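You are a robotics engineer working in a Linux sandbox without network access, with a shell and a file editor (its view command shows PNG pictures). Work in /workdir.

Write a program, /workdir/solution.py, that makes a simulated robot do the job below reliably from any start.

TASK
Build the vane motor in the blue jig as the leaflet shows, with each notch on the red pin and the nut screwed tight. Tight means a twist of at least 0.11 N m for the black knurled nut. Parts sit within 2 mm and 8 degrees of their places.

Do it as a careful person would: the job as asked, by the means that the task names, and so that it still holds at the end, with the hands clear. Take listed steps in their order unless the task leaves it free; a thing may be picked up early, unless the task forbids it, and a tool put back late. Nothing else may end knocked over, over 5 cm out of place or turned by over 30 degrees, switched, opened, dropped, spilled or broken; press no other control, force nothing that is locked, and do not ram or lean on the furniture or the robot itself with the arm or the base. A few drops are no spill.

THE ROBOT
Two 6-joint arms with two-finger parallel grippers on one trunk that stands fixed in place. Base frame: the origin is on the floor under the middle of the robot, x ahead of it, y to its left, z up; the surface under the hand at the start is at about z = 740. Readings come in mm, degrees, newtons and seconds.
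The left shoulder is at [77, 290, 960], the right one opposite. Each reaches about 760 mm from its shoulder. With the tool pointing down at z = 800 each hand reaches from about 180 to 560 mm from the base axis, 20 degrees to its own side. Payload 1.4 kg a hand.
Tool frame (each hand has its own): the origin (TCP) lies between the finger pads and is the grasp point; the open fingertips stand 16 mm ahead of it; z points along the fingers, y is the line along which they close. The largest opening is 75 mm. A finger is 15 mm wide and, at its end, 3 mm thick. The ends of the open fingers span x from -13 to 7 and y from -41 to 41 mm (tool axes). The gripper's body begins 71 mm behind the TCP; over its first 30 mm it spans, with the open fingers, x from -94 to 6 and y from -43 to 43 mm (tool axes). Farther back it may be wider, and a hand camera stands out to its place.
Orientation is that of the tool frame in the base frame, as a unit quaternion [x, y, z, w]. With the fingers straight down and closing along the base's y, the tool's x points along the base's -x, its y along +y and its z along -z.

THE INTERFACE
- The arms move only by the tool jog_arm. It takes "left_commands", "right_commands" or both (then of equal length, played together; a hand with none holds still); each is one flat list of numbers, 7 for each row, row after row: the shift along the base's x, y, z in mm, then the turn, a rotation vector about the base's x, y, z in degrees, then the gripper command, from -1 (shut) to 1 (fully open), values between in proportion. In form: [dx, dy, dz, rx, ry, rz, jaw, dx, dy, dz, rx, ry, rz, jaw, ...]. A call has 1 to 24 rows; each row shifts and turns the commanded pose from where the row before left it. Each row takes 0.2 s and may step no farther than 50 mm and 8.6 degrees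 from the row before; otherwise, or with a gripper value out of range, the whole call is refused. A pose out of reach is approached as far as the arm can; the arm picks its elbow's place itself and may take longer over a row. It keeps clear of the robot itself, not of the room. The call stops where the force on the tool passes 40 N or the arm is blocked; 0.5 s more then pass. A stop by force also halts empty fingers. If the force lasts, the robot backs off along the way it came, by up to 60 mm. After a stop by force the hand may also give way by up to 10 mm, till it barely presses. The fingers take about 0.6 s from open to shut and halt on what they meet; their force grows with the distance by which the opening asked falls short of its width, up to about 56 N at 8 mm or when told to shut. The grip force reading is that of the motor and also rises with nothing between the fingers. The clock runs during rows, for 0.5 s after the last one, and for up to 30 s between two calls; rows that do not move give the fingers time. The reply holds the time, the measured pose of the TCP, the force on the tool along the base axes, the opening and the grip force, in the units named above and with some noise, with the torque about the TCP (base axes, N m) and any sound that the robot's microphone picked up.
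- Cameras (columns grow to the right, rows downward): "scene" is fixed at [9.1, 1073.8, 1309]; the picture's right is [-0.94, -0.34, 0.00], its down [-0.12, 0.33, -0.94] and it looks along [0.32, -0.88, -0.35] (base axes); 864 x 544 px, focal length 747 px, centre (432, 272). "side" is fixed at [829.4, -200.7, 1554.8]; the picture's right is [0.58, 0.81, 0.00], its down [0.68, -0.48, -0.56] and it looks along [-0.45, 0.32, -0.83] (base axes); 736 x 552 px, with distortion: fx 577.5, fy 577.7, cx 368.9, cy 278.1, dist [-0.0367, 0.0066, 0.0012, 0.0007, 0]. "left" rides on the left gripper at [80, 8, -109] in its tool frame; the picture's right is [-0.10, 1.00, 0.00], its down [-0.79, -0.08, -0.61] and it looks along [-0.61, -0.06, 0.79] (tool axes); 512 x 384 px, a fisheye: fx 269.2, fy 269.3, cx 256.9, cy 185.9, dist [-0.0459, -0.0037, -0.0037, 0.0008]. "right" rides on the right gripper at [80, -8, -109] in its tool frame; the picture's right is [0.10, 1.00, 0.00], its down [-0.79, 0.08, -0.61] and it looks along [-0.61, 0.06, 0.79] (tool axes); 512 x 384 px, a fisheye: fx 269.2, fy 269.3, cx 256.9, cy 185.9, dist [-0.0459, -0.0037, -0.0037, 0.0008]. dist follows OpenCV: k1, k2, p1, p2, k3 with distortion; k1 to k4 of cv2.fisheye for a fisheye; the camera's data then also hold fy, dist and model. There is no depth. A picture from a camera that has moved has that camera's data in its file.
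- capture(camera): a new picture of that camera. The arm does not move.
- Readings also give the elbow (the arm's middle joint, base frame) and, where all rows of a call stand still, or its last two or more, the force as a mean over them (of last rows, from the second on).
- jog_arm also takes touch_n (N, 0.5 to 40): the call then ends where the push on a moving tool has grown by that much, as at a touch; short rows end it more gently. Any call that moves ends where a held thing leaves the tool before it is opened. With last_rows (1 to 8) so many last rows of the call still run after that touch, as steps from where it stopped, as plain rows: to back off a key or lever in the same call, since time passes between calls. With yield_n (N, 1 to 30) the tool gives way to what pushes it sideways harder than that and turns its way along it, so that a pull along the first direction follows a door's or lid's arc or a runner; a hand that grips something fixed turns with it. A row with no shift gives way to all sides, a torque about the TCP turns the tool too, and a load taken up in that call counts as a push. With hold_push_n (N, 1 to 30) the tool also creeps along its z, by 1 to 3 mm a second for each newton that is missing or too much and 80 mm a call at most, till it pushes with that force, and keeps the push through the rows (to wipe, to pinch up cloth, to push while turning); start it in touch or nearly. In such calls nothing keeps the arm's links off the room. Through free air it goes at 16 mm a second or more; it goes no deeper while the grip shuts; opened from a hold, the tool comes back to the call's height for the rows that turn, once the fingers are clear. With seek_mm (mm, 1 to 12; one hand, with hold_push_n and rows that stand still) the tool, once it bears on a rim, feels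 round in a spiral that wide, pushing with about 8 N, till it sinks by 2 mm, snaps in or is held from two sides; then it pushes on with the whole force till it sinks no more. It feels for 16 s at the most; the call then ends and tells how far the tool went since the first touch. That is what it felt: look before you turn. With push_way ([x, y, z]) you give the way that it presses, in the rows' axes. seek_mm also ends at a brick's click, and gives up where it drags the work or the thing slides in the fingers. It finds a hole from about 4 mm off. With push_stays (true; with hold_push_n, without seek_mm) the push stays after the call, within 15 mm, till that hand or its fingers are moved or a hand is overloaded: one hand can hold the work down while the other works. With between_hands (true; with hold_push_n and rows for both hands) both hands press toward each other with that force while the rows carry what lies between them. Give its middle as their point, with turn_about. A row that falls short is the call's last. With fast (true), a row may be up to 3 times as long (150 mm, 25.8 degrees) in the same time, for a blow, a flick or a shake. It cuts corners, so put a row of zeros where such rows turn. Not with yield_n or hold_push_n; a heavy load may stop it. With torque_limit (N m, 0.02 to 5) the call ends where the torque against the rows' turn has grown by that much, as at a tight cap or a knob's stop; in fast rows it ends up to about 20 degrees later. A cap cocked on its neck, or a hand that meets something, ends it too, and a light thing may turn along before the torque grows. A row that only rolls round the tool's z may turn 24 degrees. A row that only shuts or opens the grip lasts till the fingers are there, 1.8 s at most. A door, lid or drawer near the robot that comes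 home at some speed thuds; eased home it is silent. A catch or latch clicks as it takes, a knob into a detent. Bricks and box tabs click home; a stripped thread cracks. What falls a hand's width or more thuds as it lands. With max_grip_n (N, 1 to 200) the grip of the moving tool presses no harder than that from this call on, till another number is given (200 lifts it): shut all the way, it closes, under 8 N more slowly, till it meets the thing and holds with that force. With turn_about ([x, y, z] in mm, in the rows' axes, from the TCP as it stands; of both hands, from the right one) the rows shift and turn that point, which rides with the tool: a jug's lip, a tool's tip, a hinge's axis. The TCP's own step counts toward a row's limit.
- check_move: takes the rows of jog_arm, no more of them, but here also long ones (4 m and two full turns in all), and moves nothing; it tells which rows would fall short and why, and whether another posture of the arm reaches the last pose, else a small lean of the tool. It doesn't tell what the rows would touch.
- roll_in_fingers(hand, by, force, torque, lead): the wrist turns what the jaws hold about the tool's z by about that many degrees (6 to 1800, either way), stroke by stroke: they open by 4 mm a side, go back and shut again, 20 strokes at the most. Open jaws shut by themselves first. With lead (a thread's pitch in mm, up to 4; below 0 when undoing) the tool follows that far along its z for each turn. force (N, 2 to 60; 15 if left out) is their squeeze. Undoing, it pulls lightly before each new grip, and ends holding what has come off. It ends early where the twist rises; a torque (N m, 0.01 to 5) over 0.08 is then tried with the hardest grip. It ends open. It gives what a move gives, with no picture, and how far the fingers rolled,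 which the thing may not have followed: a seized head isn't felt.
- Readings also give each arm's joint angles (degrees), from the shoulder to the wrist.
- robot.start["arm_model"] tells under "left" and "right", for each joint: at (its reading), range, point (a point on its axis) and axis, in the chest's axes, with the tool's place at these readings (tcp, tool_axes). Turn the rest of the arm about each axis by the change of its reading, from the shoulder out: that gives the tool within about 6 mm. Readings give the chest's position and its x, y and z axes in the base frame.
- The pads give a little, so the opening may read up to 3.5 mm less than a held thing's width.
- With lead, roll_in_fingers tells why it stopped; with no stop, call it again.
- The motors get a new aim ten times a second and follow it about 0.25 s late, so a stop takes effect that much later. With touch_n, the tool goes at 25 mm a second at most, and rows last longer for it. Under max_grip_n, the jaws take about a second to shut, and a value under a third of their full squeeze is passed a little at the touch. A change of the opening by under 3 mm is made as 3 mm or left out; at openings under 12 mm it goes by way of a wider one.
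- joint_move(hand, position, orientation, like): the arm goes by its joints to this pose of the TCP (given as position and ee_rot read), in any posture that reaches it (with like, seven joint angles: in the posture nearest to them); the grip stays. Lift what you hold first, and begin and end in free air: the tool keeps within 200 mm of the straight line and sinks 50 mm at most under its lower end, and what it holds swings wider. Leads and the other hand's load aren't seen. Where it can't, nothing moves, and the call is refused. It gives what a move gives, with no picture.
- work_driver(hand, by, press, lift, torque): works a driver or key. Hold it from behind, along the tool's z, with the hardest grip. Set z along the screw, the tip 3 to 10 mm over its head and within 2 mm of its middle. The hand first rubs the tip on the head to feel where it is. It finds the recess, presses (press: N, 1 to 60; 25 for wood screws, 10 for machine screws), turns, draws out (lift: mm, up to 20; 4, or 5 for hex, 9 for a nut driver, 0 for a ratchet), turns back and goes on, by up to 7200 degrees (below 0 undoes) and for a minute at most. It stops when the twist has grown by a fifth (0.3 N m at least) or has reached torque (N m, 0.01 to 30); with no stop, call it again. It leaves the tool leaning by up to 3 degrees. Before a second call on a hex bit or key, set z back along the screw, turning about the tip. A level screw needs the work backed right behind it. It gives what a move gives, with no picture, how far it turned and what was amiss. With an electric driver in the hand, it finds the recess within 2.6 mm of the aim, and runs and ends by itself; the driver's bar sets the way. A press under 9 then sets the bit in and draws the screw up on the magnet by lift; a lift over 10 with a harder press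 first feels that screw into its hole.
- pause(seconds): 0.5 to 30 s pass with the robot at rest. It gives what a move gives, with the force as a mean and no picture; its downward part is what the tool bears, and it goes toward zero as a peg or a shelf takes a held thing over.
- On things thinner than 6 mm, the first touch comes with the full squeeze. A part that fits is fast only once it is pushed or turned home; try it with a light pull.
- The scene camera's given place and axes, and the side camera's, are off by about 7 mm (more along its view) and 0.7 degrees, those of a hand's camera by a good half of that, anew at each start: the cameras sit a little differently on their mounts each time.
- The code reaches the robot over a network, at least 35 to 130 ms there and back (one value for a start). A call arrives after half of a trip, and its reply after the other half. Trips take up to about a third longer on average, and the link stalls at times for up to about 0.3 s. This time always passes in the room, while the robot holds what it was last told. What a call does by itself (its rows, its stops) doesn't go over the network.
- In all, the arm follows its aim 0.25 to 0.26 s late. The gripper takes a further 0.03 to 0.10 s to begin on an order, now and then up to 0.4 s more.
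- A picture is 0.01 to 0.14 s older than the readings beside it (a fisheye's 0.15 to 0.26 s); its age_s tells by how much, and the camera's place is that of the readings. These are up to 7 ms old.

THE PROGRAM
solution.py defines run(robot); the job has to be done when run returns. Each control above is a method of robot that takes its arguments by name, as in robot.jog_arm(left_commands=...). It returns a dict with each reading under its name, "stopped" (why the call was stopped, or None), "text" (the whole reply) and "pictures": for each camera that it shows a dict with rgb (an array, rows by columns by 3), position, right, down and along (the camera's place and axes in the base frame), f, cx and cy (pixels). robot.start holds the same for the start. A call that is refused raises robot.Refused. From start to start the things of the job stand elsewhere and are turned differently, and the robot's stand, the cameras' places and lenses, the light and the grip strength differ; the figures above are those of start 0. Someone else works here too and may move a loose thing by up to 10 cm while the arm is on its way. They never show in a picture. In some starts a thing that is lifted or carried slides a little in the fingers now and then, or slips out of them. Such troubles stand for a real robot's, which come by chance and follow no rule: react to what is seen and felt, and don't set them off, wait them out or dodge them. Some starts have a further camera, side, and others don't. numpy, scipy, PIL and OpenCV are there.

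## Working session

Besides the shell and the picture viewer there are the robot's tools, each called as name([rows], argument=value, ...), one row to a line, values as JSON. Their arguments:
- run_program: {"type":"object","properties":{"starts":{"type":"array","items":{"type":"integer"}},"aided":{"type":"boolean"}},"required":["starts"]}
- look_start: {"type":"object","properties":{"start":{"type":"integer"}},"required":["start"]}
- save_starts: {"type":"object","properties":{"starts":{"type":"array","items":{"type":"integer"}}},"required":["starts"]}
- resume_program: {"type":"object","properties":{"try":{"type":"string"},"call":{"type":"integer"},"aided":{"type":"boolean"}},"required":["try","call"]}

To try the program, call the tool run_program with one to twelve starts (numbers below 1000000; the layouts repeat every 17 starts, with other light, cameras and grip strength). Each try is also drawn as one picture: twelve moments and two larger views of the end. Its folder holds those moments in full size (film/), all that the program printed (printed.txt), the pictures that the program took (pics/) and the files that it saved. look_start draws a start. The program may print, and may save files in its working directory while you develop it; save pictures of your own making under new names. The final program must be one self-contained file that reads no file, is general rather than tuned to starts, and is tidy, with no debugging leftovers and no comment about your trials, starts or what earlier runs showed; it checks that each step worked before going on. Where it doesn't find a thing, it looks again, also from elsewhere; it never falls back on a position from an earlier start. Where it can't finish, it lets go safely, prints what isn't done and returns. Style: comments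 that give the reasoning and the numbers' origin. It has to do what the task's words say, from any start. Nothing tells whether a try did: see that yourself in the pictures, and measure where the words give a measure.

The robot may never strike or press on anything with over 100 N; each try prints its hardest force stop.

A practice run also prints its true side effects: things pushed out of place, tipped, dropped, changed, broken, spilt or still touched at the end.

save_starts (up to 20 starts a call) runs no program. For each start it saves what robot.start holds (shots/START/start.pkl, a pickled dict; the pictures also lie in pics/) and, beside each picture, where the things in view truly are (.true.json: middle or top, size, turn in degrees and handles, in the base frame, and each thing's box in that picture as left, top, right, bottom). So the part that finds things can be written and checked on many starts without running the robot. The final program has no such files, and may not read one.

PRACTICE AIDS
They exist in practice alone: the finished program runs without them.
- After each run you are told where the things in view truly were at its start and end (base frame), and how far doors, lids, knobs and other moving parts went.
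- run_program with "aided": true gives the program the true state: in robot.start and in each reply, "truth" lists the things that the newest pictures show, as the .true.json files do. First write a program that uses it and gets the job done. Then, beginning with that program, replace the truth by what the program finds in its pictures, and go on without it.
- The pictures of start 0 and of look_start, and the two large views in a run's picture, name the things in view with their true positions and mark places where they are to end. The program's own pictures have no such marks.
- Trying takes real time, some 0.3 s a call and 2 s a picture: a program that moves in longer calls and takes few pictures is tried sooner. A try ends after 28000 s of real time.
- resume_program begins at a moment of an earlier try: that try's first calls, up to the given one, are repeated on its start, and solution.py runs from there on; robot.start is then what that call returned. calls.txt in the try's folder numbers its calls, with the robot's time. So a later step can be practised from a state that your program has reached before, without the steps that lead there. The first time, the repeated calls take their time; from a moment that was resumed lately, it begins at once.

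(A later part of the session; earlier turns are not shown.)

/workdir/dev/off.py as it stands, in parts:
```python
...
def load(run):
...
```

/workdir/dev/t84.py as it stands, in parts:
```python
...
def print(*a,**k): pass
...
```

```bash
cd /workdir && cat dev/t95.py; echo ------; cat dev/fin.py; echo ------; cat build.py; ls runs/050_start263
```

```text
import re,glob,collections
C=collections.Counter(); last=[]
for run in sorted(glob.glob('runs/0[3-5]*')):
    try: T=open(run+'/trace.txt').read()
    except: continue
    if '== spanner' not in T: continue
    L=[l for l in T.split('== spanner')[-1].split('\n') if l.startswith(('  nut','   stroke'))]
    rows=[]
    for a,s,b in zip(L,L[1:],L[2:]):
        if not s.startswith('   stroke') or not a.startswith('  nut') or not b.startswith('  nut'): continue
        ya,yb=(re.search(r'\[\((\S+), (\S+)\)\]',x) for x in (a,b))
        if not(ya and yb): continue
        m=re.search(r'stroke (\d+) \[([^\]]*)\] \[[^\]]*\] (\S+) \S+ \S+ (.*)',s)
        hand=(-float(m[2].split()[-1])+60)%360-60
        rows.append((int(m[1]),round(hand),round((float(ya[2])-float(yb[2])+60)%360-60),float(m[3]),'torque' in m[4] or 'left the' in m[4]))
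    for i,(d,h,n,t,st) in enumerate(rows):
        later=sum(r[2] for r in rows[i+1:])
        if later>25: C[(d==30,'free')]+=1; C[(d==30,'false')]+= st or t>0.22
    if rows: last.append((run.split('/')[1],rows[-2:]))
print(C,len(last))
for r,x in last:
    if x[-1][2]>6: print(r,x)
------
"""fin.py RUN...: final true places of cylinder and plates against the jig"""
import pickle,sys,glob,numpy as np
for run in [r for a in sys.argv[1:] for r in sorted(glob.glob('/workdir/runs/'+a+'*'))]:
    try: s,log,notes=pickle.load(open(run+'/log.pkl','rb'))
    except Exception as e: print(run,e); continue
    if 'Not done' in open(run+'/printed.txt').read(): continue
    jig=None; fin=None
    for n,k,r in log:
        for t in r.get('truth') or []:
            if 'jig' in t['name']: jig=t
    for n,k,r in log[::-1]:
        if r.get('truth') and any('cylinder' in t['name'] for t in r['truth']): fin=r['truth']; break
    if not fin: continue
    ax=next(t for t in fin if 'nut' in t['name'])['centre']
    out=[]
    for t in fin:
        if any(w in t['name'] for w in ('plate','cylinder')):
            out.append('%s(%+.0f,%+.0f,%.0f y%+.0f)'%(t['name'].split()[-1][:3],t['centre'][0]-ax[0],t['centre'][1]-ax[1],t['centre'][2],t['yaw']+90))
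    print(run.split('/')[-1],ax,jig and (jig['centre'][:2],jig['yaw']),*out)
    del log
------
"""build.py [final | RUN CALL] [extra=file]: joins src/*.py into solution.py"""
import sys,glob,base64,zlib,re
args=[a for a in sys.argv[1:] if '=' not in a]; extra=[a.split('=')[1] for a in sys.argv[1:] if a.startswith('extra=')]
s=''.join(open(f).read() for f in sorted(glob.glob('src/*.py')))
if args==['final']:
    s=''.join(l for l in s.splitlines(True) if not l.rstrip().endswith('# DEBUG')).replace(' if not RESUME else resumed(robot)','')
    s=re.sub(r'\n{4,}','\n\n\n',s)
else:
    s=s.replace('print(','_say(').replace("_say(f'Not done","_tell(f'Not done")
    s+='\nRESUME=%r\n'%((int(args[1]),base64.b64encode(zlib.compress(open(f'runs/{args[0]}/ck_{args[1]}.pkl','rb').read()))) if args else None,)
    s+="_F=[]\ndef _say(*a,**k):\n    if not _F: _F.append(open('trace.txt','w'))\n    print(*a,file=_F[0],flush=True,**k)\ndef _tell(*a): _say(*a); print(*a)\n"
    s+=''.join(open(f).read().replace('print(','_say(') for f in extra)+open('dev/wrap.py').read()
open('solution.py','w').write(s); compile(s,'solution.py','exec')
calls.txt
ck_109.pkl
ck_123.pkl
ck_133.pkl
ck_146.pkl
ck_153.pkl
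ck_163.pkl
ck_170.pkl
ck_181.pkl
ck_189.pkl
ck_199.pkl
ck_209.pkl
ck_220.pkl
ck_235.pkl
ck_246.pkl
ck_260.pkl
ck_279.pkl
ck_34.pkl
ck_45.pkl
ck_54.pkl
ck_61.pkl
ck_76.pkl
ck_83.pkl
ck_94.pkl
film
film.png
log.pkl
pics
printed.txt
solution.py
trace.txt
```

```bash
cd /workdir && cat src/c_arm.py
```

```text
# ---------------------------------------------------------------- the arms

JOINTS = [0, 1, 3, 4, 5, 6]  # of the seven that the robot lists, one is fixed
SHOULDER, ELBOW, WRIST = 1, 2, [3, 4, 5]
# How far friction lets each joint trail its aim, measured by small steps; each arm refines it.
TRAIL = np.radians([0.25, 0.75, 0.6, 0.45, 0.5, 0.35])
# A pulse of one row moves a wrist joint once it passes the trail, then by 1 / 2.3 of the rest.
PULSE_GAIN = 2.3
STIFFNESS = np.array([80, 80, 80, 40, 10, 10]) * 1000.0  # N mm per radian, from the force readings
SAFE = TABLE + 100  # the tallest thing, the finished motor, stands 88 mm high
# The robot lets no corner of the fingers, the gripper or the camera come nearer
# than x = 160 under z = 860, where its own beam is, nor within 70 mm of the
# axis of the arm's own shoulder (found with check_move).
BEAM_X, BEAM_Z, MAST = 160 + 6, 860 + 8, 70 + 25
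# An arm's unknown errors, in this order, and how large each tends to be.
OFFSET, SAG, BASE, EYE = slice(0, 6), slice(6, 12), slice(12, 15), slice(15, 21)
ERROR_SIZES = np.r_[np.radians([2.5] * 6), np.radians([0.01, 0.3, 0.3, 0.6, 0.6, 0.01]) / 100,
                    [8, 5, 5], spread(4, 0.4)]


def hand_corners(opening):
    """The corners of fingers, body and camera in the tool frame, as columns; the four of the tips come first."""
    fingers = [(x, opening / 2 + y, z) for x, y, z in (
        (7, 4, 16), (-6, 4, 16), (7, 18, -35), (-60, 18, -35), (10, 27, -50), (-98, 27, -50))]
    fixed = [(-96, 43, -88), (104, 18, -118), (95, 18, -97)]
    return np.array([[x, side * y, z, 1] for x, y, z in fingers + fixed for side in (1, -1)]).T


class Kinematics:
    """Where one arm's tool is for given joint readings, as the motors have it and in truth."""

    def __init__(self, start, hand):
        self.hand, self.side = hand, 1 if hand == 'left' else -1
        model, camera = start['arm_model'][hand], start['pictures'][hand]
        chest = pose(start['chest position'], squared(start['chest axes']))
        self.zero = np.radians(model['at'])[JOINTS]
        self.limits = np.radians(model['range'])[JOINTS].T
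        self.pivots = carry(chest, model['point'])[JOINTS]
        axes = np.array(model['axis'])[JOINTS] @ chest[:3, :3].T
        self.axes = axes / np.linalg.norm(axes, axis=1)[:, None]
        self.home = chest @ pose(model['tcp'], squared(model['tool_axes']))
        self.mount = inverse(self.home) @ pose(
            camera['position'], squared([camera['right'], camera['down'], camera['along']]))
        self.errors = np.zeros(len(ERROR_SIZES))
        self.bend = 29  # the least for the elbow: a straighter arm creeps, and reads forces that are not there
        self.span = 75  # the opening that its moves leave room for

    def chain(self, joints):
        """The tool's pose by the model, and its twist for a unit turn of each joint."""
        turns, pivots = rotation(self.axes * (joints - self.zero)[..., None]), self.pivots[..., None]
        links = pose((pivots - turns @ pivots)[..., 0], turns)
        frames = np.stack(list(itertools.accumulate(np.moveaxis(links, -3, 0), np.matmul)), -3)
        tool = frames[..., -1, :, :] @ self.home
        axes = frames[..., :3, :3] @ self.axes[..., None]
        arms = (frames[..., :3, :3] @ pivots)[..., 0] + frames[..., :3, 3] - tool[..., None, :3, 3]
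        return tool, np.concatenate([skew(arms) @ axes, axes], -2)[..., 0].swapaxes(-1, -2)

    def solve(self, frame, joints):
        """Joint angles for a pose, starting from the given ones, and whether they reach it."""
        weight = np.array([1, 1, 1, 200, 200, 200])
        for _ in range(16):
            tool, slopes = self.chain(joints)
            error, slopes = (gap(tool, frame) * weight)[..., None], slopes.swapaxes(-1, -2) * weight
            size = np.linalg.norm(error, axis=-2, keepdims=True)
            if size.max() < 0.02:
                break
            normal = slopes @ slopes.swapaxes(-1, -2) + np.eye(6) * np.minimum(100, 5 * size)
            step = np.linalg.solve(normal, slopes @ error)[..., 0]
            step *= 0.6 / np.maximum(0.6, np.abs(step).max(-1, keepdims=True))
            joints = np.clip(joints + step, *self.limits)
        return joints, size[..., 0, 0] < 0.02

    def levers(self, joints):
        """The lever of the hand's weight about each joint; the weight sits 100 mm behind the TCP."""
        tool, slopes = self.chain(joints)
        return -(slopes[..., :3, :] + 100 * skew(tool[..., :3, 2]) @ slopes[..., 3:, :])[..., 2, :]

    def true_joints(self, joints):
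        joints = joints + self.errors[OFFSET]
        return joints + self.errors[SAG] * self.levers(joints)

    def truly(self, joints):
        return pose(self.errors[BASE]) @ self.chain(self.true_joints(joints))[0]

    def eye(self):
        """The camera in the tool frame."""
        return moved(self.mount, self.errors[EYE])

    def joints_for(self, frames, span=None):
        """The readings at which the tool is truly at these poses, and the degrees left to any limit.

        Those are -inf where a pose is out of reach.
        """
        way = frames[..., :2, 3] - self.pivots[0, :2]
        azimuth = np.degrees(np.arctan2(way[..., 1], way[..., 0]))
        roll = wrapped(heading(frames) - azimuth)
        guess = np.stack(np.broadcast_arrays(-self.side * azimuth, 40, 75, 60, 90, self.side * roll), -1)
        joints, reached = self.solve(pose(-self.errors[BASE]) @ frames, np.radians(guess))
        joints = joints - self.errors[SAG] * self.levers(joints) - self.errors[OFFSET]
        low = np.maximum(self.limits[0], np.radians([-180, -180, self.bend, -180, 0, -180]))
        room = np.degrees(np.minimum(joints - low, self.limits[1] - joints).min(-1))
        x, y, z, _ = np.moveaxis(self.chain(joints)[0] @ hand_corners(span or self.span), -2, 0)
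        clear = ((x > BEAM_X) | (z > BEAM_Z)) & (np.hypot(x - self.pivots[0, 0], y - self.pivots[0, 1]) > MAST)
        return joints, np.where(reached & clear.all(-1), room, -np.inf)

    def hidden(self, frames, thing):
        """The share of a thing's top that the beam's edge (x = 157, z = 850 in pictures) hides from the camera."""
        x, _, z = np.moveaxis((frames @ self.mount)[..., :3, 3], -1, 0)
        middle, radius = carry(thing.frame, UP * thing.shape.high[2]), thing.shape.radius + 5
        shadow = 157 + (157 - x) * (850 - middle[2]) / np.maximum(z - 850, 1)
        return ramp(shadow, middle[0] - radius, middle[0] + radius)

    def reaching(self, frame):
        """The readings for a pose; if it is too far the wrist leans in, if too near the hand moves out."""
        joints, room = self.joints_for(frame)
        if room > 1:
            return joints
        way = np.r_[frame[:2, 3] - self.pivots[0, :2], 0]
        axis = np.cross(way, UP) / np.linalg.norm(way)
        changes = [change for size in np.r_[0.5:6:0.5, 6:45:3] for change in (
            np.r_[0, 0, 0, np.radians(size) * axis], [2 * size, 0, 0, 0, 0, 0],
            np.r_[0, 0, 0, np.radians(size) * UP], np.r_[0, 0, 0, np.radians(-size) * UP])]
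        joints, room = self.joints_for(moved(frame, np.array(changes)))
        if room.max() <= 1:
            raise Trouble(f'the {self.hand} arm cannot reach {frame[:3, 3].round()}')
        return joints[np.argmax(room > 1)]

    def straight(self, start, goal):
        """Joint waypoints, 20 mm apart, of the straight way between two poses."""
        twist = gap(start, goal)
        count = int(np.linalg.norm(twist[:3]) / 20) + 1
        return [self.reaching(moved(start, twist * (k + 1) / count)) for k in range(count)]


class Arm(Kinematics):
    """Moves one arm. Every move is laid out in joint angles, because friction acts joint by joint."""

    def __init__(self, robot, hand):
        super().__init__(robot.start, hand)
        self.robot, self.rows = robot, []
        self.aim, self.jaw, self.load = self.zero.copy(), 1.0, 0.0
        self.bias, self.trail = np.zeros(6), TRAIL.copy()  # bias: against unmodelled weight
        self.breakaway = TRAIL[WRIST]
        self.adrift = False  # after a stop, until the robot's command is known again
        self.refused = []    # joint aims that the robot would not go to
        self.note(robot.start)

    def note(self, reply):
        """Keeps the readings of a reply: the angles, good to 0.06 degrees, refined by the pose."""
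        self.reply = reply
        listed = np.radians(reply[self.hand + '_joint angles'])[JOINTS]
        read = pose(reply[self.hand + '_position'], Rotation.from_quat(reply[self.hand + '_ee_rot']).as_matrix())
        tool, slopes = self.chain(listed)
        weight = np.radians(0.06) / spread(0.15, 0.06)
        error, slopes = gap(tool, read) * weight, slopes * weight[:, None]
        self.joints = listed + np.linalg.solve(slopes.T @ slopes + np.eye(6), slopes.T @ error)
        self.opening = reply[self.hand + '_grip_width']

    def tool(self):
        return self.truly(self.joints)

    def slopes_at(self, point):
        """The twist of a point of the tool for a unit turn of each joint."""
        tool, slopes = self.chain(self.true_joints(self.joints))
        return lever(tool[:3, :3] @ point) @ slopes

    def resting(self, joints):
        """The aims that hold the joints there, midway in their friction, with the load in the hand."""
        return joints + self.bias + self.load * self.chain(joints)[1][..., 2, :] / STIFFNESS

    def queue(self, aims):
        """Adds rows that take the command through these joint aims; a step over the limits is split."""
        for aim in np.clip(aims, *self.limits):
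            whole = gap(self.chain(self.aim)[0], self.chain(aim)[0])
            count = int(max(np.linalg.norm(whole[:3]) / 48, np.degrees(np.linalg.norm(whole[3:])) / 8.3)) + 1
            frames = self.chain(np.linspace(self.aim, aim, count + 1))[0]
            self.rows += [[*step[:3], *np.degrees(step[3:]), self.jaw]
                          for step in gap(frames[:-1], frames[1:]).round(9)]
            self.aim = aim

    def order(self, control, **arguments):
        """Calls one of the robot's controls; returns why it fell short, if it did."""
        try:
            self.note(control(**arguments))
            why = self.reply['stopped'] or 'out of reach' * ('out of reach' in self.reply['text'])
        except self.robot.Refused as refusal:
            why = str(refusal)
        if why:
            if 'torque' not in why: print('!! STOP call', LOG.base + len(LOG.log), why[:70], [line[:150] for line in self.reply['text'].split('\n') if 'out of reach' in line])  # DEBUG
            self.refused += [self.aim] * (why == 'out of reach')
            self.aim, self.adrift = self.joints.copy(), True
        return why

    def play(self, **options):
        """Sends the queued rows. A stop is trouble, except that under a torque limit it is returned."""
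        rows, self.rows, why = self.rows, [], ''
        while rows and not why:
            commands = {self.hand + '_commands': np.ravel(rows[:24]).tolist()}
            rows, why = rows[24:], self.order(self.robot.jog_arm, **commands, **options)
        if why and 'torque_limit' in options:
            return why
        if self.adrift:
            self.regain()
        if why:
            raise (Lost if 'left the tool' in why else Trouble)(f'the {self.hand} arm fell short: {why}')
        return ''

    def regain(self):
        """After a stop the robot's command is unknown; a joint move to the present pose sets it anew."""
        self.aim, self.adrift = self.joints.copy(), False
        self.order(self.robot.joint_move, hand=self.hand, position=self.reply[self.hand + '_position'],
                   orientation=self.reply[self.hand + '_ee_rot'], like=self.reply[self.hand + '_joint angles'])

    def glide(self, path, speed):
        """Queues a ride through joint aims at up to speed (mm/s; 4 mm count as a degree of the tool).

        It always ends at 30 mm/s, so that the joints always trail alike when they stop.
        """
        path = np.array([self.aim, *path])
        twists = (self.chain((path[1:] + path[:-1]) / 2)[1] @ np.diff(path, axis=0)[..., None])[..., 0]
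        shifts, turns = np.linalg.norm(twists.reshape(-1, 2, 3), axis=2).T
        marks = np.r_[0, np.cumsum(np.maximum(shifts, 4 * np.degrees(turns)) + 1e-3)]
        for count in itertools.count(1):
            row = np.arange(count)
            pace = np.minimum(np.minimum(12 + 10 * row, 6 + 7 * row[::-1]), 0.2 * speed)
            if pace.sum() >= marks[-1]:
                break
        at = np.cumsum(pace) / pace.sum() * marks[-1]
        self.queue(np.stack([np.interp(at, marks, column) for column in path.T], 1))

    def follow(self, path, speed=160, free=True, **options):
        """Goes through joint waypoints, each aim leading by what its joint trails.

        free: nothing is touched, so a joint that was running at the end shows by its miss
        how far off its lead is.
        """
        path = np.array([self.joints, *path])
        steps = np.diff(path, axis=0)
        lead = self.trail * np.tanh(3 * steps / self.trail)
        self.queue([self.resting(path[0]) + lead[0]])
        self.glide(self.resting(path[1:]) + lead, speed)
        self.queue([self.aim] * 2)
        stop = self.play(**options)
        if free and np.linalg.norm(gap(self.truly(path[-1]), self.tool())[:3]) > 12:  # far more than friction explains
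            print('!! adrift', LOG.base + len(LOG.log), report(gap(self.truly(path[-1]), self.tool())), np.degrees(self.joints).round())  # DEBUG
            return self.regain()
        miss = np.clip(path[-1] - self.joints, -0.01, 0.01) * (free & (np.abs(steps[-1]) > 1.2 * self.trail))
        self.bias += 0.2 * miss
        self.trail = np.clip(self.trail + 0.2 * miss * np.sign(steps[-1]), 0.5 * TRAIL, 2 * TRAIL)
        if np.abs(self.bias).max() > np.radians(1):  # more than weight explains: the command is not as reckoned
            print('!! bias', LOG.base + len(LOG.log), np.degrees(self.bias).round(1))  # DEBUG
            self.bias = np.zeros(6)
            self.regain()
        LOG.notes.append(('follow', len(LOG.log), steps[-1], path[-1] - self.joints, self.bias.copy(), self.trail.copy(), free, self.load))  # DEBUG
        return stop

    def line(self, goal, speed=80, free=True):
        """Moves the tool straight to a pose."""
        self.follow(self.straight(self.tool(), goal), speed, free)

    def drop_in(self, goal):
        """Comes down onto a pose anew from 10 mm above: a short, direct move would end in a jump."""
        for rise in (10, 0):
            self.follow([self.reaching(raised(goal, rise))], 60)

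    def touch_down(self, goal):
        """Goes down to a pose and beyond, and tells whether something stopped the tool.

        A free move ends at most 4 mm high. The last aim, 14 mm beyond, presses with 6 N.
        """
        for depth in (8, 14):
            self.line(raised(goal, -depth), 30, False)
            if self.tool()[2, 3] > goal[2, 3] - depth + 4.5:
                return True
        return False

    def travel(self, goal, hang=0.0):
        """Goes up to the safe height, across by the joints and down. hang: of a load, under the tips."""
        level = SAFE + 18 + hang
        start = self.tool()
        if apart(start, goal) < 20 and np.linalg.norm(gap(start, goal)[3:]) < 0.15:
            return self.line(goal, 120)
        over = raised(goal, max(0, level - goal[2, 3]))
        path = self.straight(start, raised(start, max(0, level - start[2, 3])))
        for joints in np.linspace(path[-1], self.reaching(over), 9)[1:]:
            between = self.truly(joints)
            path.append(self.reaching(raised(between, max(0, level - between[2, 3]))))
        self.follow(path + self.straight(over, goal) * int(over[2, 3] > goal[2, 3]))

    def peck(self, goal, point, depth, lift):
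        """Brings a point of the tool down onto its goal, aiming depth (mm) beyond it.

        Friction makes a slow push end in a jump of millimetres, but a short pulse moves a
        wrist joint by tenths. So the wrist aims the point (after a lift, if it rests on something)
        and then the shoulder alone comes down. Each millimetre of depth presses with 0.4 N.
        """
        slopes, used = self.slopes_at(point), [SHOULDER, *WRIST]
        error = gap(self.tool() @ pose(point), goal @ pose(point))
        step, start = np.zeros(6), self.joints
        step[used] = np.linalg.solve(slopes[[0, 1, 2, 5]][:, used], error[[0, 1, 2, 5]])
        taps = np.clip(step[WRIST], -0.025, 0.025)
        down = np.eye(6)[SHOULDER] * -np.sign(slopes[2, SHOULDER])
        high = self.resting(start) - lift * down * (self.trail + np.radians(0.8))
        self.queue([high] * (2 if lift else 1))
        high[WRIST] += taps
        pulse = high.copy()
        pulse[WRIST] += self.breakaway * np.tanh(taps / 0.0007) + (PULSE_GAIN - 1) * taps
        low = high.copy()
        low[SHOULDER] = (self.resting(start) + step + down * (self.trail + depth / abs(slopes[2, SHOULDER])))[SHOULDER]
        self.queue([pulse, high, (high + low) / 2, low, low, low])
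        self.play()
        # What a tap fell short by shows how much of the pulse went into breaking away.
        short = (taps - (self.joints - start)[WRIST]) * np.sign(taps) * (np.abs(taps) > 0.001)
        self.breakaway = np.clip(self.breakaway + np.clip(0.7 * short, -0.003, 0.003), 0.002, 0.03)
        LOG.notes.append(('peck', len(LOG.log), step, self.joints - start, self.breakaway.copy()))  # DEBUG

    def set_jaw(self, opening):
        """Sets the opening for the next rows; the 75 mm span the command's range in proportion."""
        self.jaw = opening / 37.5 - 1

    def grip(self, opening):
        """Queues taking the strain off the joints, so that nothing jumps, and then moving the fingers."""
        self.queue([self.resting(self.joints)])
        self.set_jaw(opening)
        self.queue([self.aim] * 2)

    def capture(self):
        return Picture(self, self.robot.capture(camera=self.hand)['pictures'][self.hand])

    def look(self):
        """A picture taken at rest. A stretched arm creeps on for a while, and its pictures lag by degrees."""
        picture = self.capture()
        for _ in range(4 if np.degrees(self.joints[ELBOW]) < 50 else 0):
            if self.order(self.robot.pause, seconds=0.5):
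                self.regain()
            earlier, picture = picture, self.capture()
            if (drift := picture.drift(earlier)) > 0.3: print('   drift', round(drift, 1), round(np.degrees(self.joints[ELBOW])))  # DEBUG
            if picture.drift(earlier) < 0.5:
                break
        return picture
```

```bash
cd /workdir && cat src/e_plan.py
```

```text
# ---------------------------------------------------------------- planning the grips

class Part:
    """How a shape is held.

    width: across the fingers. tips: how far the fingertips stay over its foot. top: where the
    gripped wall ends. period: the turn after which it is the same again (0 if it is round).
    weight: in N, from its size and its metal. yaw: of the first grip.
    """

    def __init__(self, width, tips, top, period, weight, yaw=0):
        self.width, self.tips, self.top, self.period, self.weight, self.yaw = width, tips, top, period, weight, yaw
        self.wide, self.ajar = min(75, width + max(14, tips / 1.5)), width + 8  # the openings to take it and to let go
        self.span = self.wide if yaw else 75
        self.small = 4 < width < 30 and top < 30  # too small for its size in a picture to tell its distance


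PARTS = {
    BEARING: Part(28, 3.5, 8, 0, 0.3),
    CYLINDER: Part(58, 12, 24, 360, 2),
    VANE: Part(4, 17, 23, 180, 0),
    FLAT: Part(10, 0, 4, 180, 0),
    ROTOR: Part(39.4, 35, 49.5, 90, 2.2),
    FALLEN: Part(39.4, 11, 39.4, 360, 2.2),
    PROPPED: Part(39.4, 14, 46, 360, 2.2),
    NUT: Part(26.8, 7, 16, 0, 0.4),
    LYING: Part(26.8, 6, 26.8, 360, 0.4),
    UPTURNED[NUT]: Part(26.8, 2.5, 10, 0, 0.4),
    **{plate: Part(58, 3, 10, 360, 2) for plate in PLATES},
    **{ON_RIM[plate]: Part(58, 22, 58, 360, 2) for plate in PLATES},
    **{UPTURNED[plate]: Part(58, 3, 10, 0, 2) for plate in PLATES},
}
# Where the hand has no room across a fallen rotor, it fetches it by the body's end faces, over the shaft.
ENDWISE = Part(23.3, 30, 39.4, 360, 2.2, 90)
LEANS = (-24, -16, -8, 0, 8, 16, 24, 30, 36)  # beyond these the camera comes down among the parts
FALLEN_LEANS = (-36, -33, -30, -20, 0, 12, 24, 36)  # a swing that rights a thing has to begin far back
FLAT_LEANS = (*LEANS, 48)  # for so low a thing only the opposite swing has room, from 48 to -38
YAW_STEP = 6


class Seat:
    """Where a thing is to go, with some heights over that place.

    clear: its foot passes over all that is near. gate: it meets the first close fit.
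    loose: it may be let go. aim: the hand makes for this; 4 mm too deep press it down with 2 N.
    play: how far it can be off at the gate, along its x and y.
    """

    def __init__(self, frame, clear=0.0, gate=0.0, loose=1.5, aim=-4.0, play=(0.6, 0.6)):
        self.frame, self.clear, self.gate, self.loose, self.aim, self.play = frame, clear, gate, loose, aim, play

    def at(self, frame):
        return Seat(frame, self.clear, self.gate, self.loose, self.aim, self.play)


class Way:
    """One move of a thing: one of its grips, and the seat, turned the way that the thing arrives."""

    def __init__(self, thing, grips, grip, seat, cost=0.0, taking=0.0):
        self.thing, self.grips, self.grip, self.seat = thing, grips, grip, seat
        self.cost, self.taking = cost, taking  # of the whole move, and of taking the thing
        self.arm, self.hold = grips.kinds[grip[0]][0], grips.holds[grip]  # hold: the tool in the thing's frame


class Grips:
    """All the ways to hold one shape: a row for each arm and lean, a column for each yaw."""

    def __init__(self, arms, shape, part=None):
        self.shape, self.part, self.fallen = shape, part or PARTS[shape], isinstance(shape, Fallen)
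        self.step = 180 if shape is VANE or shape.on_side else YAW_STEP
        # A round thing touches each finger along one upright line. A leaning finger reaches
        # lowest with its front corner, so that line is brought nearer to it. A flat vane can
        # be held by either corner, which keeps the fingers away from the rotor's shaft, and
        # so can the rotor's flat faces, which keeps them away from the robot's beam.
        flat = (3, -3, 6, -5) if shape is VANE else (1, 8, -7) if part is ENDWISE else ()
        # A lying vane is nipped near the end that is to go up, or the hand would meet the bench.
        leans, slope = (FLAT_LEANS, -1 / 9) if shape is FLAT else (FALLEN_LEANS if self.fallen else LEANS, 1 / 12)
        self.kinds = [(arm, lean, across) for arm in arms for lean in leans for across in flat or (1 + slope * lean,)]
        self.holds = np.array([[self.hold(yaw, lean, across) for yaw in range(self.part.yaw, 360, self.step)]
                               for _, lean, across in self.kinds])

    def hold(self, yaw, lean, across):
        """across: where the thing's axis crosses the fingertips' edge, along the tool's x."""
        axes = tool_axes(yaw, lean)
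        x, y, z = axes @ [across, 0, 16]
        return pose([-x, -y, self.part.tips - (z if self.shape is VANE else (TIPS @ axes[2]).min())], axes)

    def costs(self, frame, rises, opening, obstacles):
        """How awkward each grip is with the thing there and at these heights over it; inf if it can't be."""
        foot = raised(frame, rises[0])
        far = np.linalg.norm(obstacles[:, :2] - foot[:2, 3], axis=1)
        above = obstacles[:, 2] - foot[2, 3] - self.part.tips + 6 * (self.shape is VANE)
        # Near the tips the fingers are slim; the hand spreads out only higher up.
        near = (above > 0.1) & (far < np.minimum(opening / 2 + 35 + 3 * above, 200))
        near = np.r_[obstacles[far < 200 if self.fallen else near], [[0, 0, 0]]]
        table = []
        for (arm, lean, across), holds in zip(self.kinds, self.holds):
            joints, room = arm.joints_for(np.array([raised(frame, rise) @ holds for rise in rises]), self.part.span)
            elbow = np.degrees(joints[..., ELBOW])  # the straighter, the more the arm creeps and jumps
            cost = (ramp(elbow, 55, 35) + 2 * ramp(elbow, 35, 20) + ramp(room, 10, 3)).max(0)
            cost += abs(lean - 1) / 20 + 1.5 * ramp(lean, -8, -24) + 0.4 * (abs(across) > 4)
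            cost += 6 * sum((np.abs(joints - aim).max(-1) < 0.25).any(0) for aim in arm.refused)
            for rise in (0, SAFE - frame[2, 3]):
                cost += 6 * arm.hidden(raised(frame, rise) @ holds, Thing(self.shape, frame))
            cost[room.min(0) < 3] = np.inf
            cost[(foot @ holds @ hand_corners(opening)[:, 4:])[:, 2].min(1) < TABLE + 6] = np.inf  # all but the tips
            for k in np.flatnonzero(np.isfinite(cost)):
                points = carry(inverse(foot @ holds[k]), near)
                clear = min(Fingers(width).clearance(points) for width in (opening, self.part.width))
                x, y, z = points.T
                in_sight = (x > 30) & (np.abs(y) < 20) & (16 - z > 1.56 * (x - 15))  # between camera and tips
                cost[k] += 3 * ramp(clear, 6, 1.5) + 4 * ramp(in_sight.sum(), 20, 80) if clear > 1.5 else np.inf
            table.append(cost)
        return np.array(table)

    def taking(self, frame, obstacles, balked=()):
        """The costs of taking the thing; the fingers should not come down where they have failed before."""
        local = carry(inverse(frame), obstacles)
        covered = (self.shape.covers(local, -1) & (local[:, 2] > self.shape.high[2] + 3)).any()
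        low = frame[2, 3] < TABLE + 10
        lowest = -self.part.tips * (low and self.part.small)  # the fingers feel for the bench beside it
        again = sum(np.abs(wrapped(heading(frame @ self.holds) - yaw, 180)) < 30 for yaw in balked)
        return self.costs(frame, (lowest, 20), self.part.wide, obstacles) + 10 * covered * low + 4 * again

    def putting(self, seat, obstacles):
        costs = self.costs(seat.frame, (max(1.5, seat.loose - 2.5), seat.clear + 6), self.part.ajar, obstacles)
        if self.shape in UPTURNED.values():  # the fingers stay level, and the second swing begins with the same grip
            costs[:, 1:] = np.inf
            if costs.min() < np.inf:
                costs += self.taking(seat.frame @ inverse(self.shape.swung), obstacles)
        return costs

    def longest_turn(self, frame, rises, opening, obstacles):
        """The grip from which the hand can turn farthest clockwise round the thing, and how far."""
        easy = self.costs(frame, rises, opening, obstacles) < 2.5
        easy &= np.array([lean >= 0 for _, lean, _ in self.kinds])[:, None]
        runs = np.array([[np.argmin(np.roll(row[::-1], k + 1)) for k in range(len(row))] for row in easy])
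        return np.unravel_index(runs.argmax(), runs.shape), (runs.max() - 1) * self.step

    def turns(self):
        """The shifts of the columns that leave the thing as it is."""
        return range(0, 360 // self.step, max(1, self.part.period // self.step))

    def best_way(self, thing, seat, taking, putting, turns):
        """The cheapest way by two tables of costs, with the seat turned by one of the given shifts."""
        total = np.array([taking + np.roll(putting, -turn, 1) for turn in turns])
        turn, kind, yaw = np.unravel_index(total.argmin(), total.shape)
        seat = seat.at(seat.frame @ upright(0, 0, 0, turns[turn] * self.step))
        return Way(thing, self, (kind, yaw), seat, total.min(), taking[kind, yaw])

    def onward(self, stopping, putting):
        """For each turn of a thing at a stop, the cost of the cheapest way on from there."""
        putting = np.min([np.roll(putting, -turn, 1) for turn in self.turns()], axis=0)
        return [(np.roll(stopping, -turn, 1) + putting).min() for turn in range(360 // self.step)]

    def by_way_of(self, thing, stop, taking, stopping, onward):
        """The first leg of the cheapest way that sets the thing down at a stop and takes it anew.

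        The second move counts as much as a cost of 3.
        """
        ways = [self.best_way(thing, stop, taking, stopping, [turn]) for turn in range(len(onward))]
        for way, cost in zip(ways, onward):
            way.cost += cost + 3
        return min(ways, key=lambda way: way.cost)
```

```bash
cd /workdir && grep -n -A14 "== vane" runs/050_start263/trace.txt | cut -c1-260 | head -40; python3 - <<'E'
import pickle
s,log,notes=pickle.load(open('runs/050_start263/log.pkl','rb'))
for n,k,r in log[::-1]:
    if r.get('truth'):
        for t in r['truth']: print(t)
        break
E
```

```text
141:== vane call 123 left (0, 6)  cost 1.1 at [464. -25.] to [459. 110. 774.] yaws [76, 2]
142-   check holder 517 0.94 [ 1.7 -0.7  2.3 -0.4  0.2 -0.1] z 742.6 notch 0.91
143-   check holder 541 0.94 [-1.1  0.1 -1.2 -0.4  0.3  0.1] z 741.4 notch 0.91
144-   at [ 0.3 -0.5  2.6] [ 0.   0.2 -0.2]
145-   gripped 3.1 50.8
146-   check holder 540 0.92 [ 0.5  0.9  0.7 -0.4  0.3  0.2] z 742.0 notch 0.91
147-   jig 449 0.91 [ 0.5 -0.8  0.5  0.  -0.5 -0. ] tilt 0.46
148-   rotor 193 0.88 [ 0.3 -0.  -0.  -0.   0.  -0. ]
149-   jig 461 0.86 [ 0.7  0.5  1.  -0.  -0.1  0.1] tilt 0.6
150-   rotor 198 0.83 [ 0.   0.  -0.1  0.   0.  -0.2]
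151-  over 23.3 [-3.4  1.  23.8  0.3  1.   0.2] [0. 0.] askew 
152-   jig 476 0.9 [-0.5 -0.1 -0.9  0.   0.2 -0. ] tilt 0.43
153-   rotor 177 0.9 [-0.1 -0.  -0.   0.  -0.  -0.1]
154-  over 23.3 [-0.8  1.7 24.7  0.1  0.2  0.1] [0. 0.]  
155-  peck [-1.6 -0.4 20.3 -0.4  0.6 -0.2] [-3.2, 1.7, 0.2]
--
162:== vane call 146 left (0, 6)  cost 1.2 at [432. -17.] to [444.  95. 774.] yaws [76, -88]
163-   check holder 485 0.94 [-1.  -1.  -0.2 -0.4  0.2 -0.3] z 741.8 notch 0.91
164-   check holder 504 0.94 [-0.5 -0.1 -0.4 -0.4  0.1 -0. ] z 741.4 notch 0.91
165-   at [0.4 0.  1.3] [0.  0.1 0.1]
166-   gripped 3.0 51.4
167-   check holder 494 0.95 [ 0.7  0.6  0.8 -0.5  0.3  0.2] z 742.2 notch 0.91
168-   jig 418 0.93 [ 0.9 -0.4  0.1 -0.3 -0.1 -0.1] tilt 0.32
169-   rotor 184 0.88 [-0.2 -0.3  0.  -0.  -0.  -0. ]
170-   jig 457 0.94 [ 0.1 -0.1  0.4 -0.  -0.1  0.1] tilt 0.41
171-   rotor 186 0.87 [ 0.  -0.  -0.1 -0.  -0.  -0.1]
172-  over 23.3 [ 1.  -0.3 28.8 -0.1  0.1  0.2] [0. 0.]  
173-  peck [-1.  -1.1 18.9 -0.7  0.9 -0.1] [-2.6, 1.3, 0.6]
174-   jig 467 0.92 [-0.7 -0.   0.1  0.1  0.1 -0. ] tilt 0.29
175-   rotor 180 0.85 [-0.1  0.1 -0.  -0.  -0.  -0.9]
176-   jig 470 0.88 [-0.2 -0.2  0.8  0.3  0.  -0.2] tilt 0.08
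--
179:== vane call 163 left (0, 3)  cost 1.4 at [398.  -9.] to [443. 125. 774.] yaws [-104, 91]
180-   check holder 461 0.97 [ 0.9  0.6  1.2  0.4 -0.2 -0.2] z 743.5 notch 0.91
181-   check holder 464 0.94 [-0.6 -0.4 -0.1  0.2 -0.3 -0. ] z 743.4 notch 0.91
182-   at [ 0.5 -0.3  0.6] [0.2 0.1 0. ]
183-   gripped 3.0 50.6
184-   check holder 444 0.94 [-0.1  0.4  0.5  0.4 -0.2  0. ] z 743.8 notch 0.91
185-   jig 474 0.92 [-0.4 -0.8 -0.9  0.4 -0.1 -0. ] tilt 0.44
186-   rotor 162 0.84 [-0.   0.3  0.  -0.  -0.  -0.4]
{'name': 'ball bearing', 'centre': [450.0, 100.0, 807.0], 'size': [28.0, 28.0, 8.0], 'yaw': 156.0, 'tilt': 0, 'foot_top_z': [803.0, 811.0]}
{'name': 'bronze end plate', 'centre': [450.0, 100.0, 769.0], 'size': [58.0, 58.0, 10.0], 'yaw': -91.0, 'tilt': 180, 'foot_top_z': [764.0, 774.0]}
{'name': 'ball bearing', 'centre': [450.0, 100.0, 765.0], 'size': [28.0, 28.0, 8.0], 'yaw': -88.0, 'tilt': 0, 'foot_top_z': [761.0, 769.0]}
{'name': 'bronze end plate', 'centre': [450.0, 100.0, 803.0], 'size': [58.0, 58.0, 10.0], 'yaw': -90.0, 'tilt': 0, 'foot_top_z': [798.0, 808.0]}
{'name': 'dark motor cylinder', 'centre': [450.0, 100.0, 786.0], 'size': [58.0, 58.0, 24.0], 'yaw': -90.0, 'tilt': 0, 'foot_top_z': [774.0, 798.0]}
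{'name': 'slotted rotor', 'centre': [450.0, 100.0, 786.0], 'size': [40.0, 40.0, 76.0], 'yaw': 86.0, 'tilt': 0, 'foot_top_z': [748.0, 824.0]}
{'name': 'fibre vane', 'centre': [434.0, 102.0, 785.0], 'size': [10.0, 4.0, 23.0], 'yaw': 176.0, 'tilt': 0, 'foot_top_z': [774.0, 797.0]}
{'name': 'fibre vane', 'centre': [466.0, 99.0, 785.0], 'size': [10.0, 4.0, 23.0], 'yaw': 176.0, 'tilt': 0, 'foot_top_z': [774.0, 797.0]}
{'name': 'fibre vane', 'centre': [449.0, 86.0, 785.0], 'size': [10.0, 4.0, 23.0], 'yaw': 86.0, 'tilt': 0, 'foot_top_z': [774.0, 797.0]}
{'name': 'fibre vane', 'centre': [451.0, 116.0, 785.0], 'size': [10.0, 4.0, 23.0], 'yaw': 89.0, 'tilt': 0, 'foot_top_z': [774.0, 797.0]}
{'name': 'black knurled nut', 'centre': [450.0, 100.0, 819.0], 'size': [27.0, 27.0, 16.0], 'yaw': -97.0, 'tilt': 0, 'foot_top_z': [811.0, 827.0]}
{'name': 'yellow-taped bundle', 'centre': [135.0, -480.0, 758.0], 'size': [38.0, 220.0, 35.0], 'yaw': -179.0, 'tilt': 0, 'foot_top_z': [740.0, 775.0]}
{'name': 'red-taped bundle', 'centre': [65.0, -480.0, 758.0], 'size': [38.0, 220.0, 35.0], 'yaw': -180.0, 'tilt': 0, 'foot_top_z': [740.0, 775.0]}
{'name': 'blue tray', 'centre': [370.0, 572.0, 771.0], 'size': [205.0, 200.0, 22.0], 'yaw': -90.0, 'tilt': 0, 'foot_top_z': [760.0, 782.0]}
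{'name': 'fine P400 sanding disc', 'centre': [540.0, 373.0, 761.0], 'size': [125.0, 125.0, 1.0], 'yaw': 115.0, 'tilt': 180, 'foot_top_z': [760.0, 761.0]}
{'name': 'blue-taped bundle', 'centre': [-5.0, -480.0, 758.0], 'size': [38.0, 220.0, 35.0], 'yaw': 179.0, 'tilt': 0, 'foot_top_z': [740.0, 775.0]}
```

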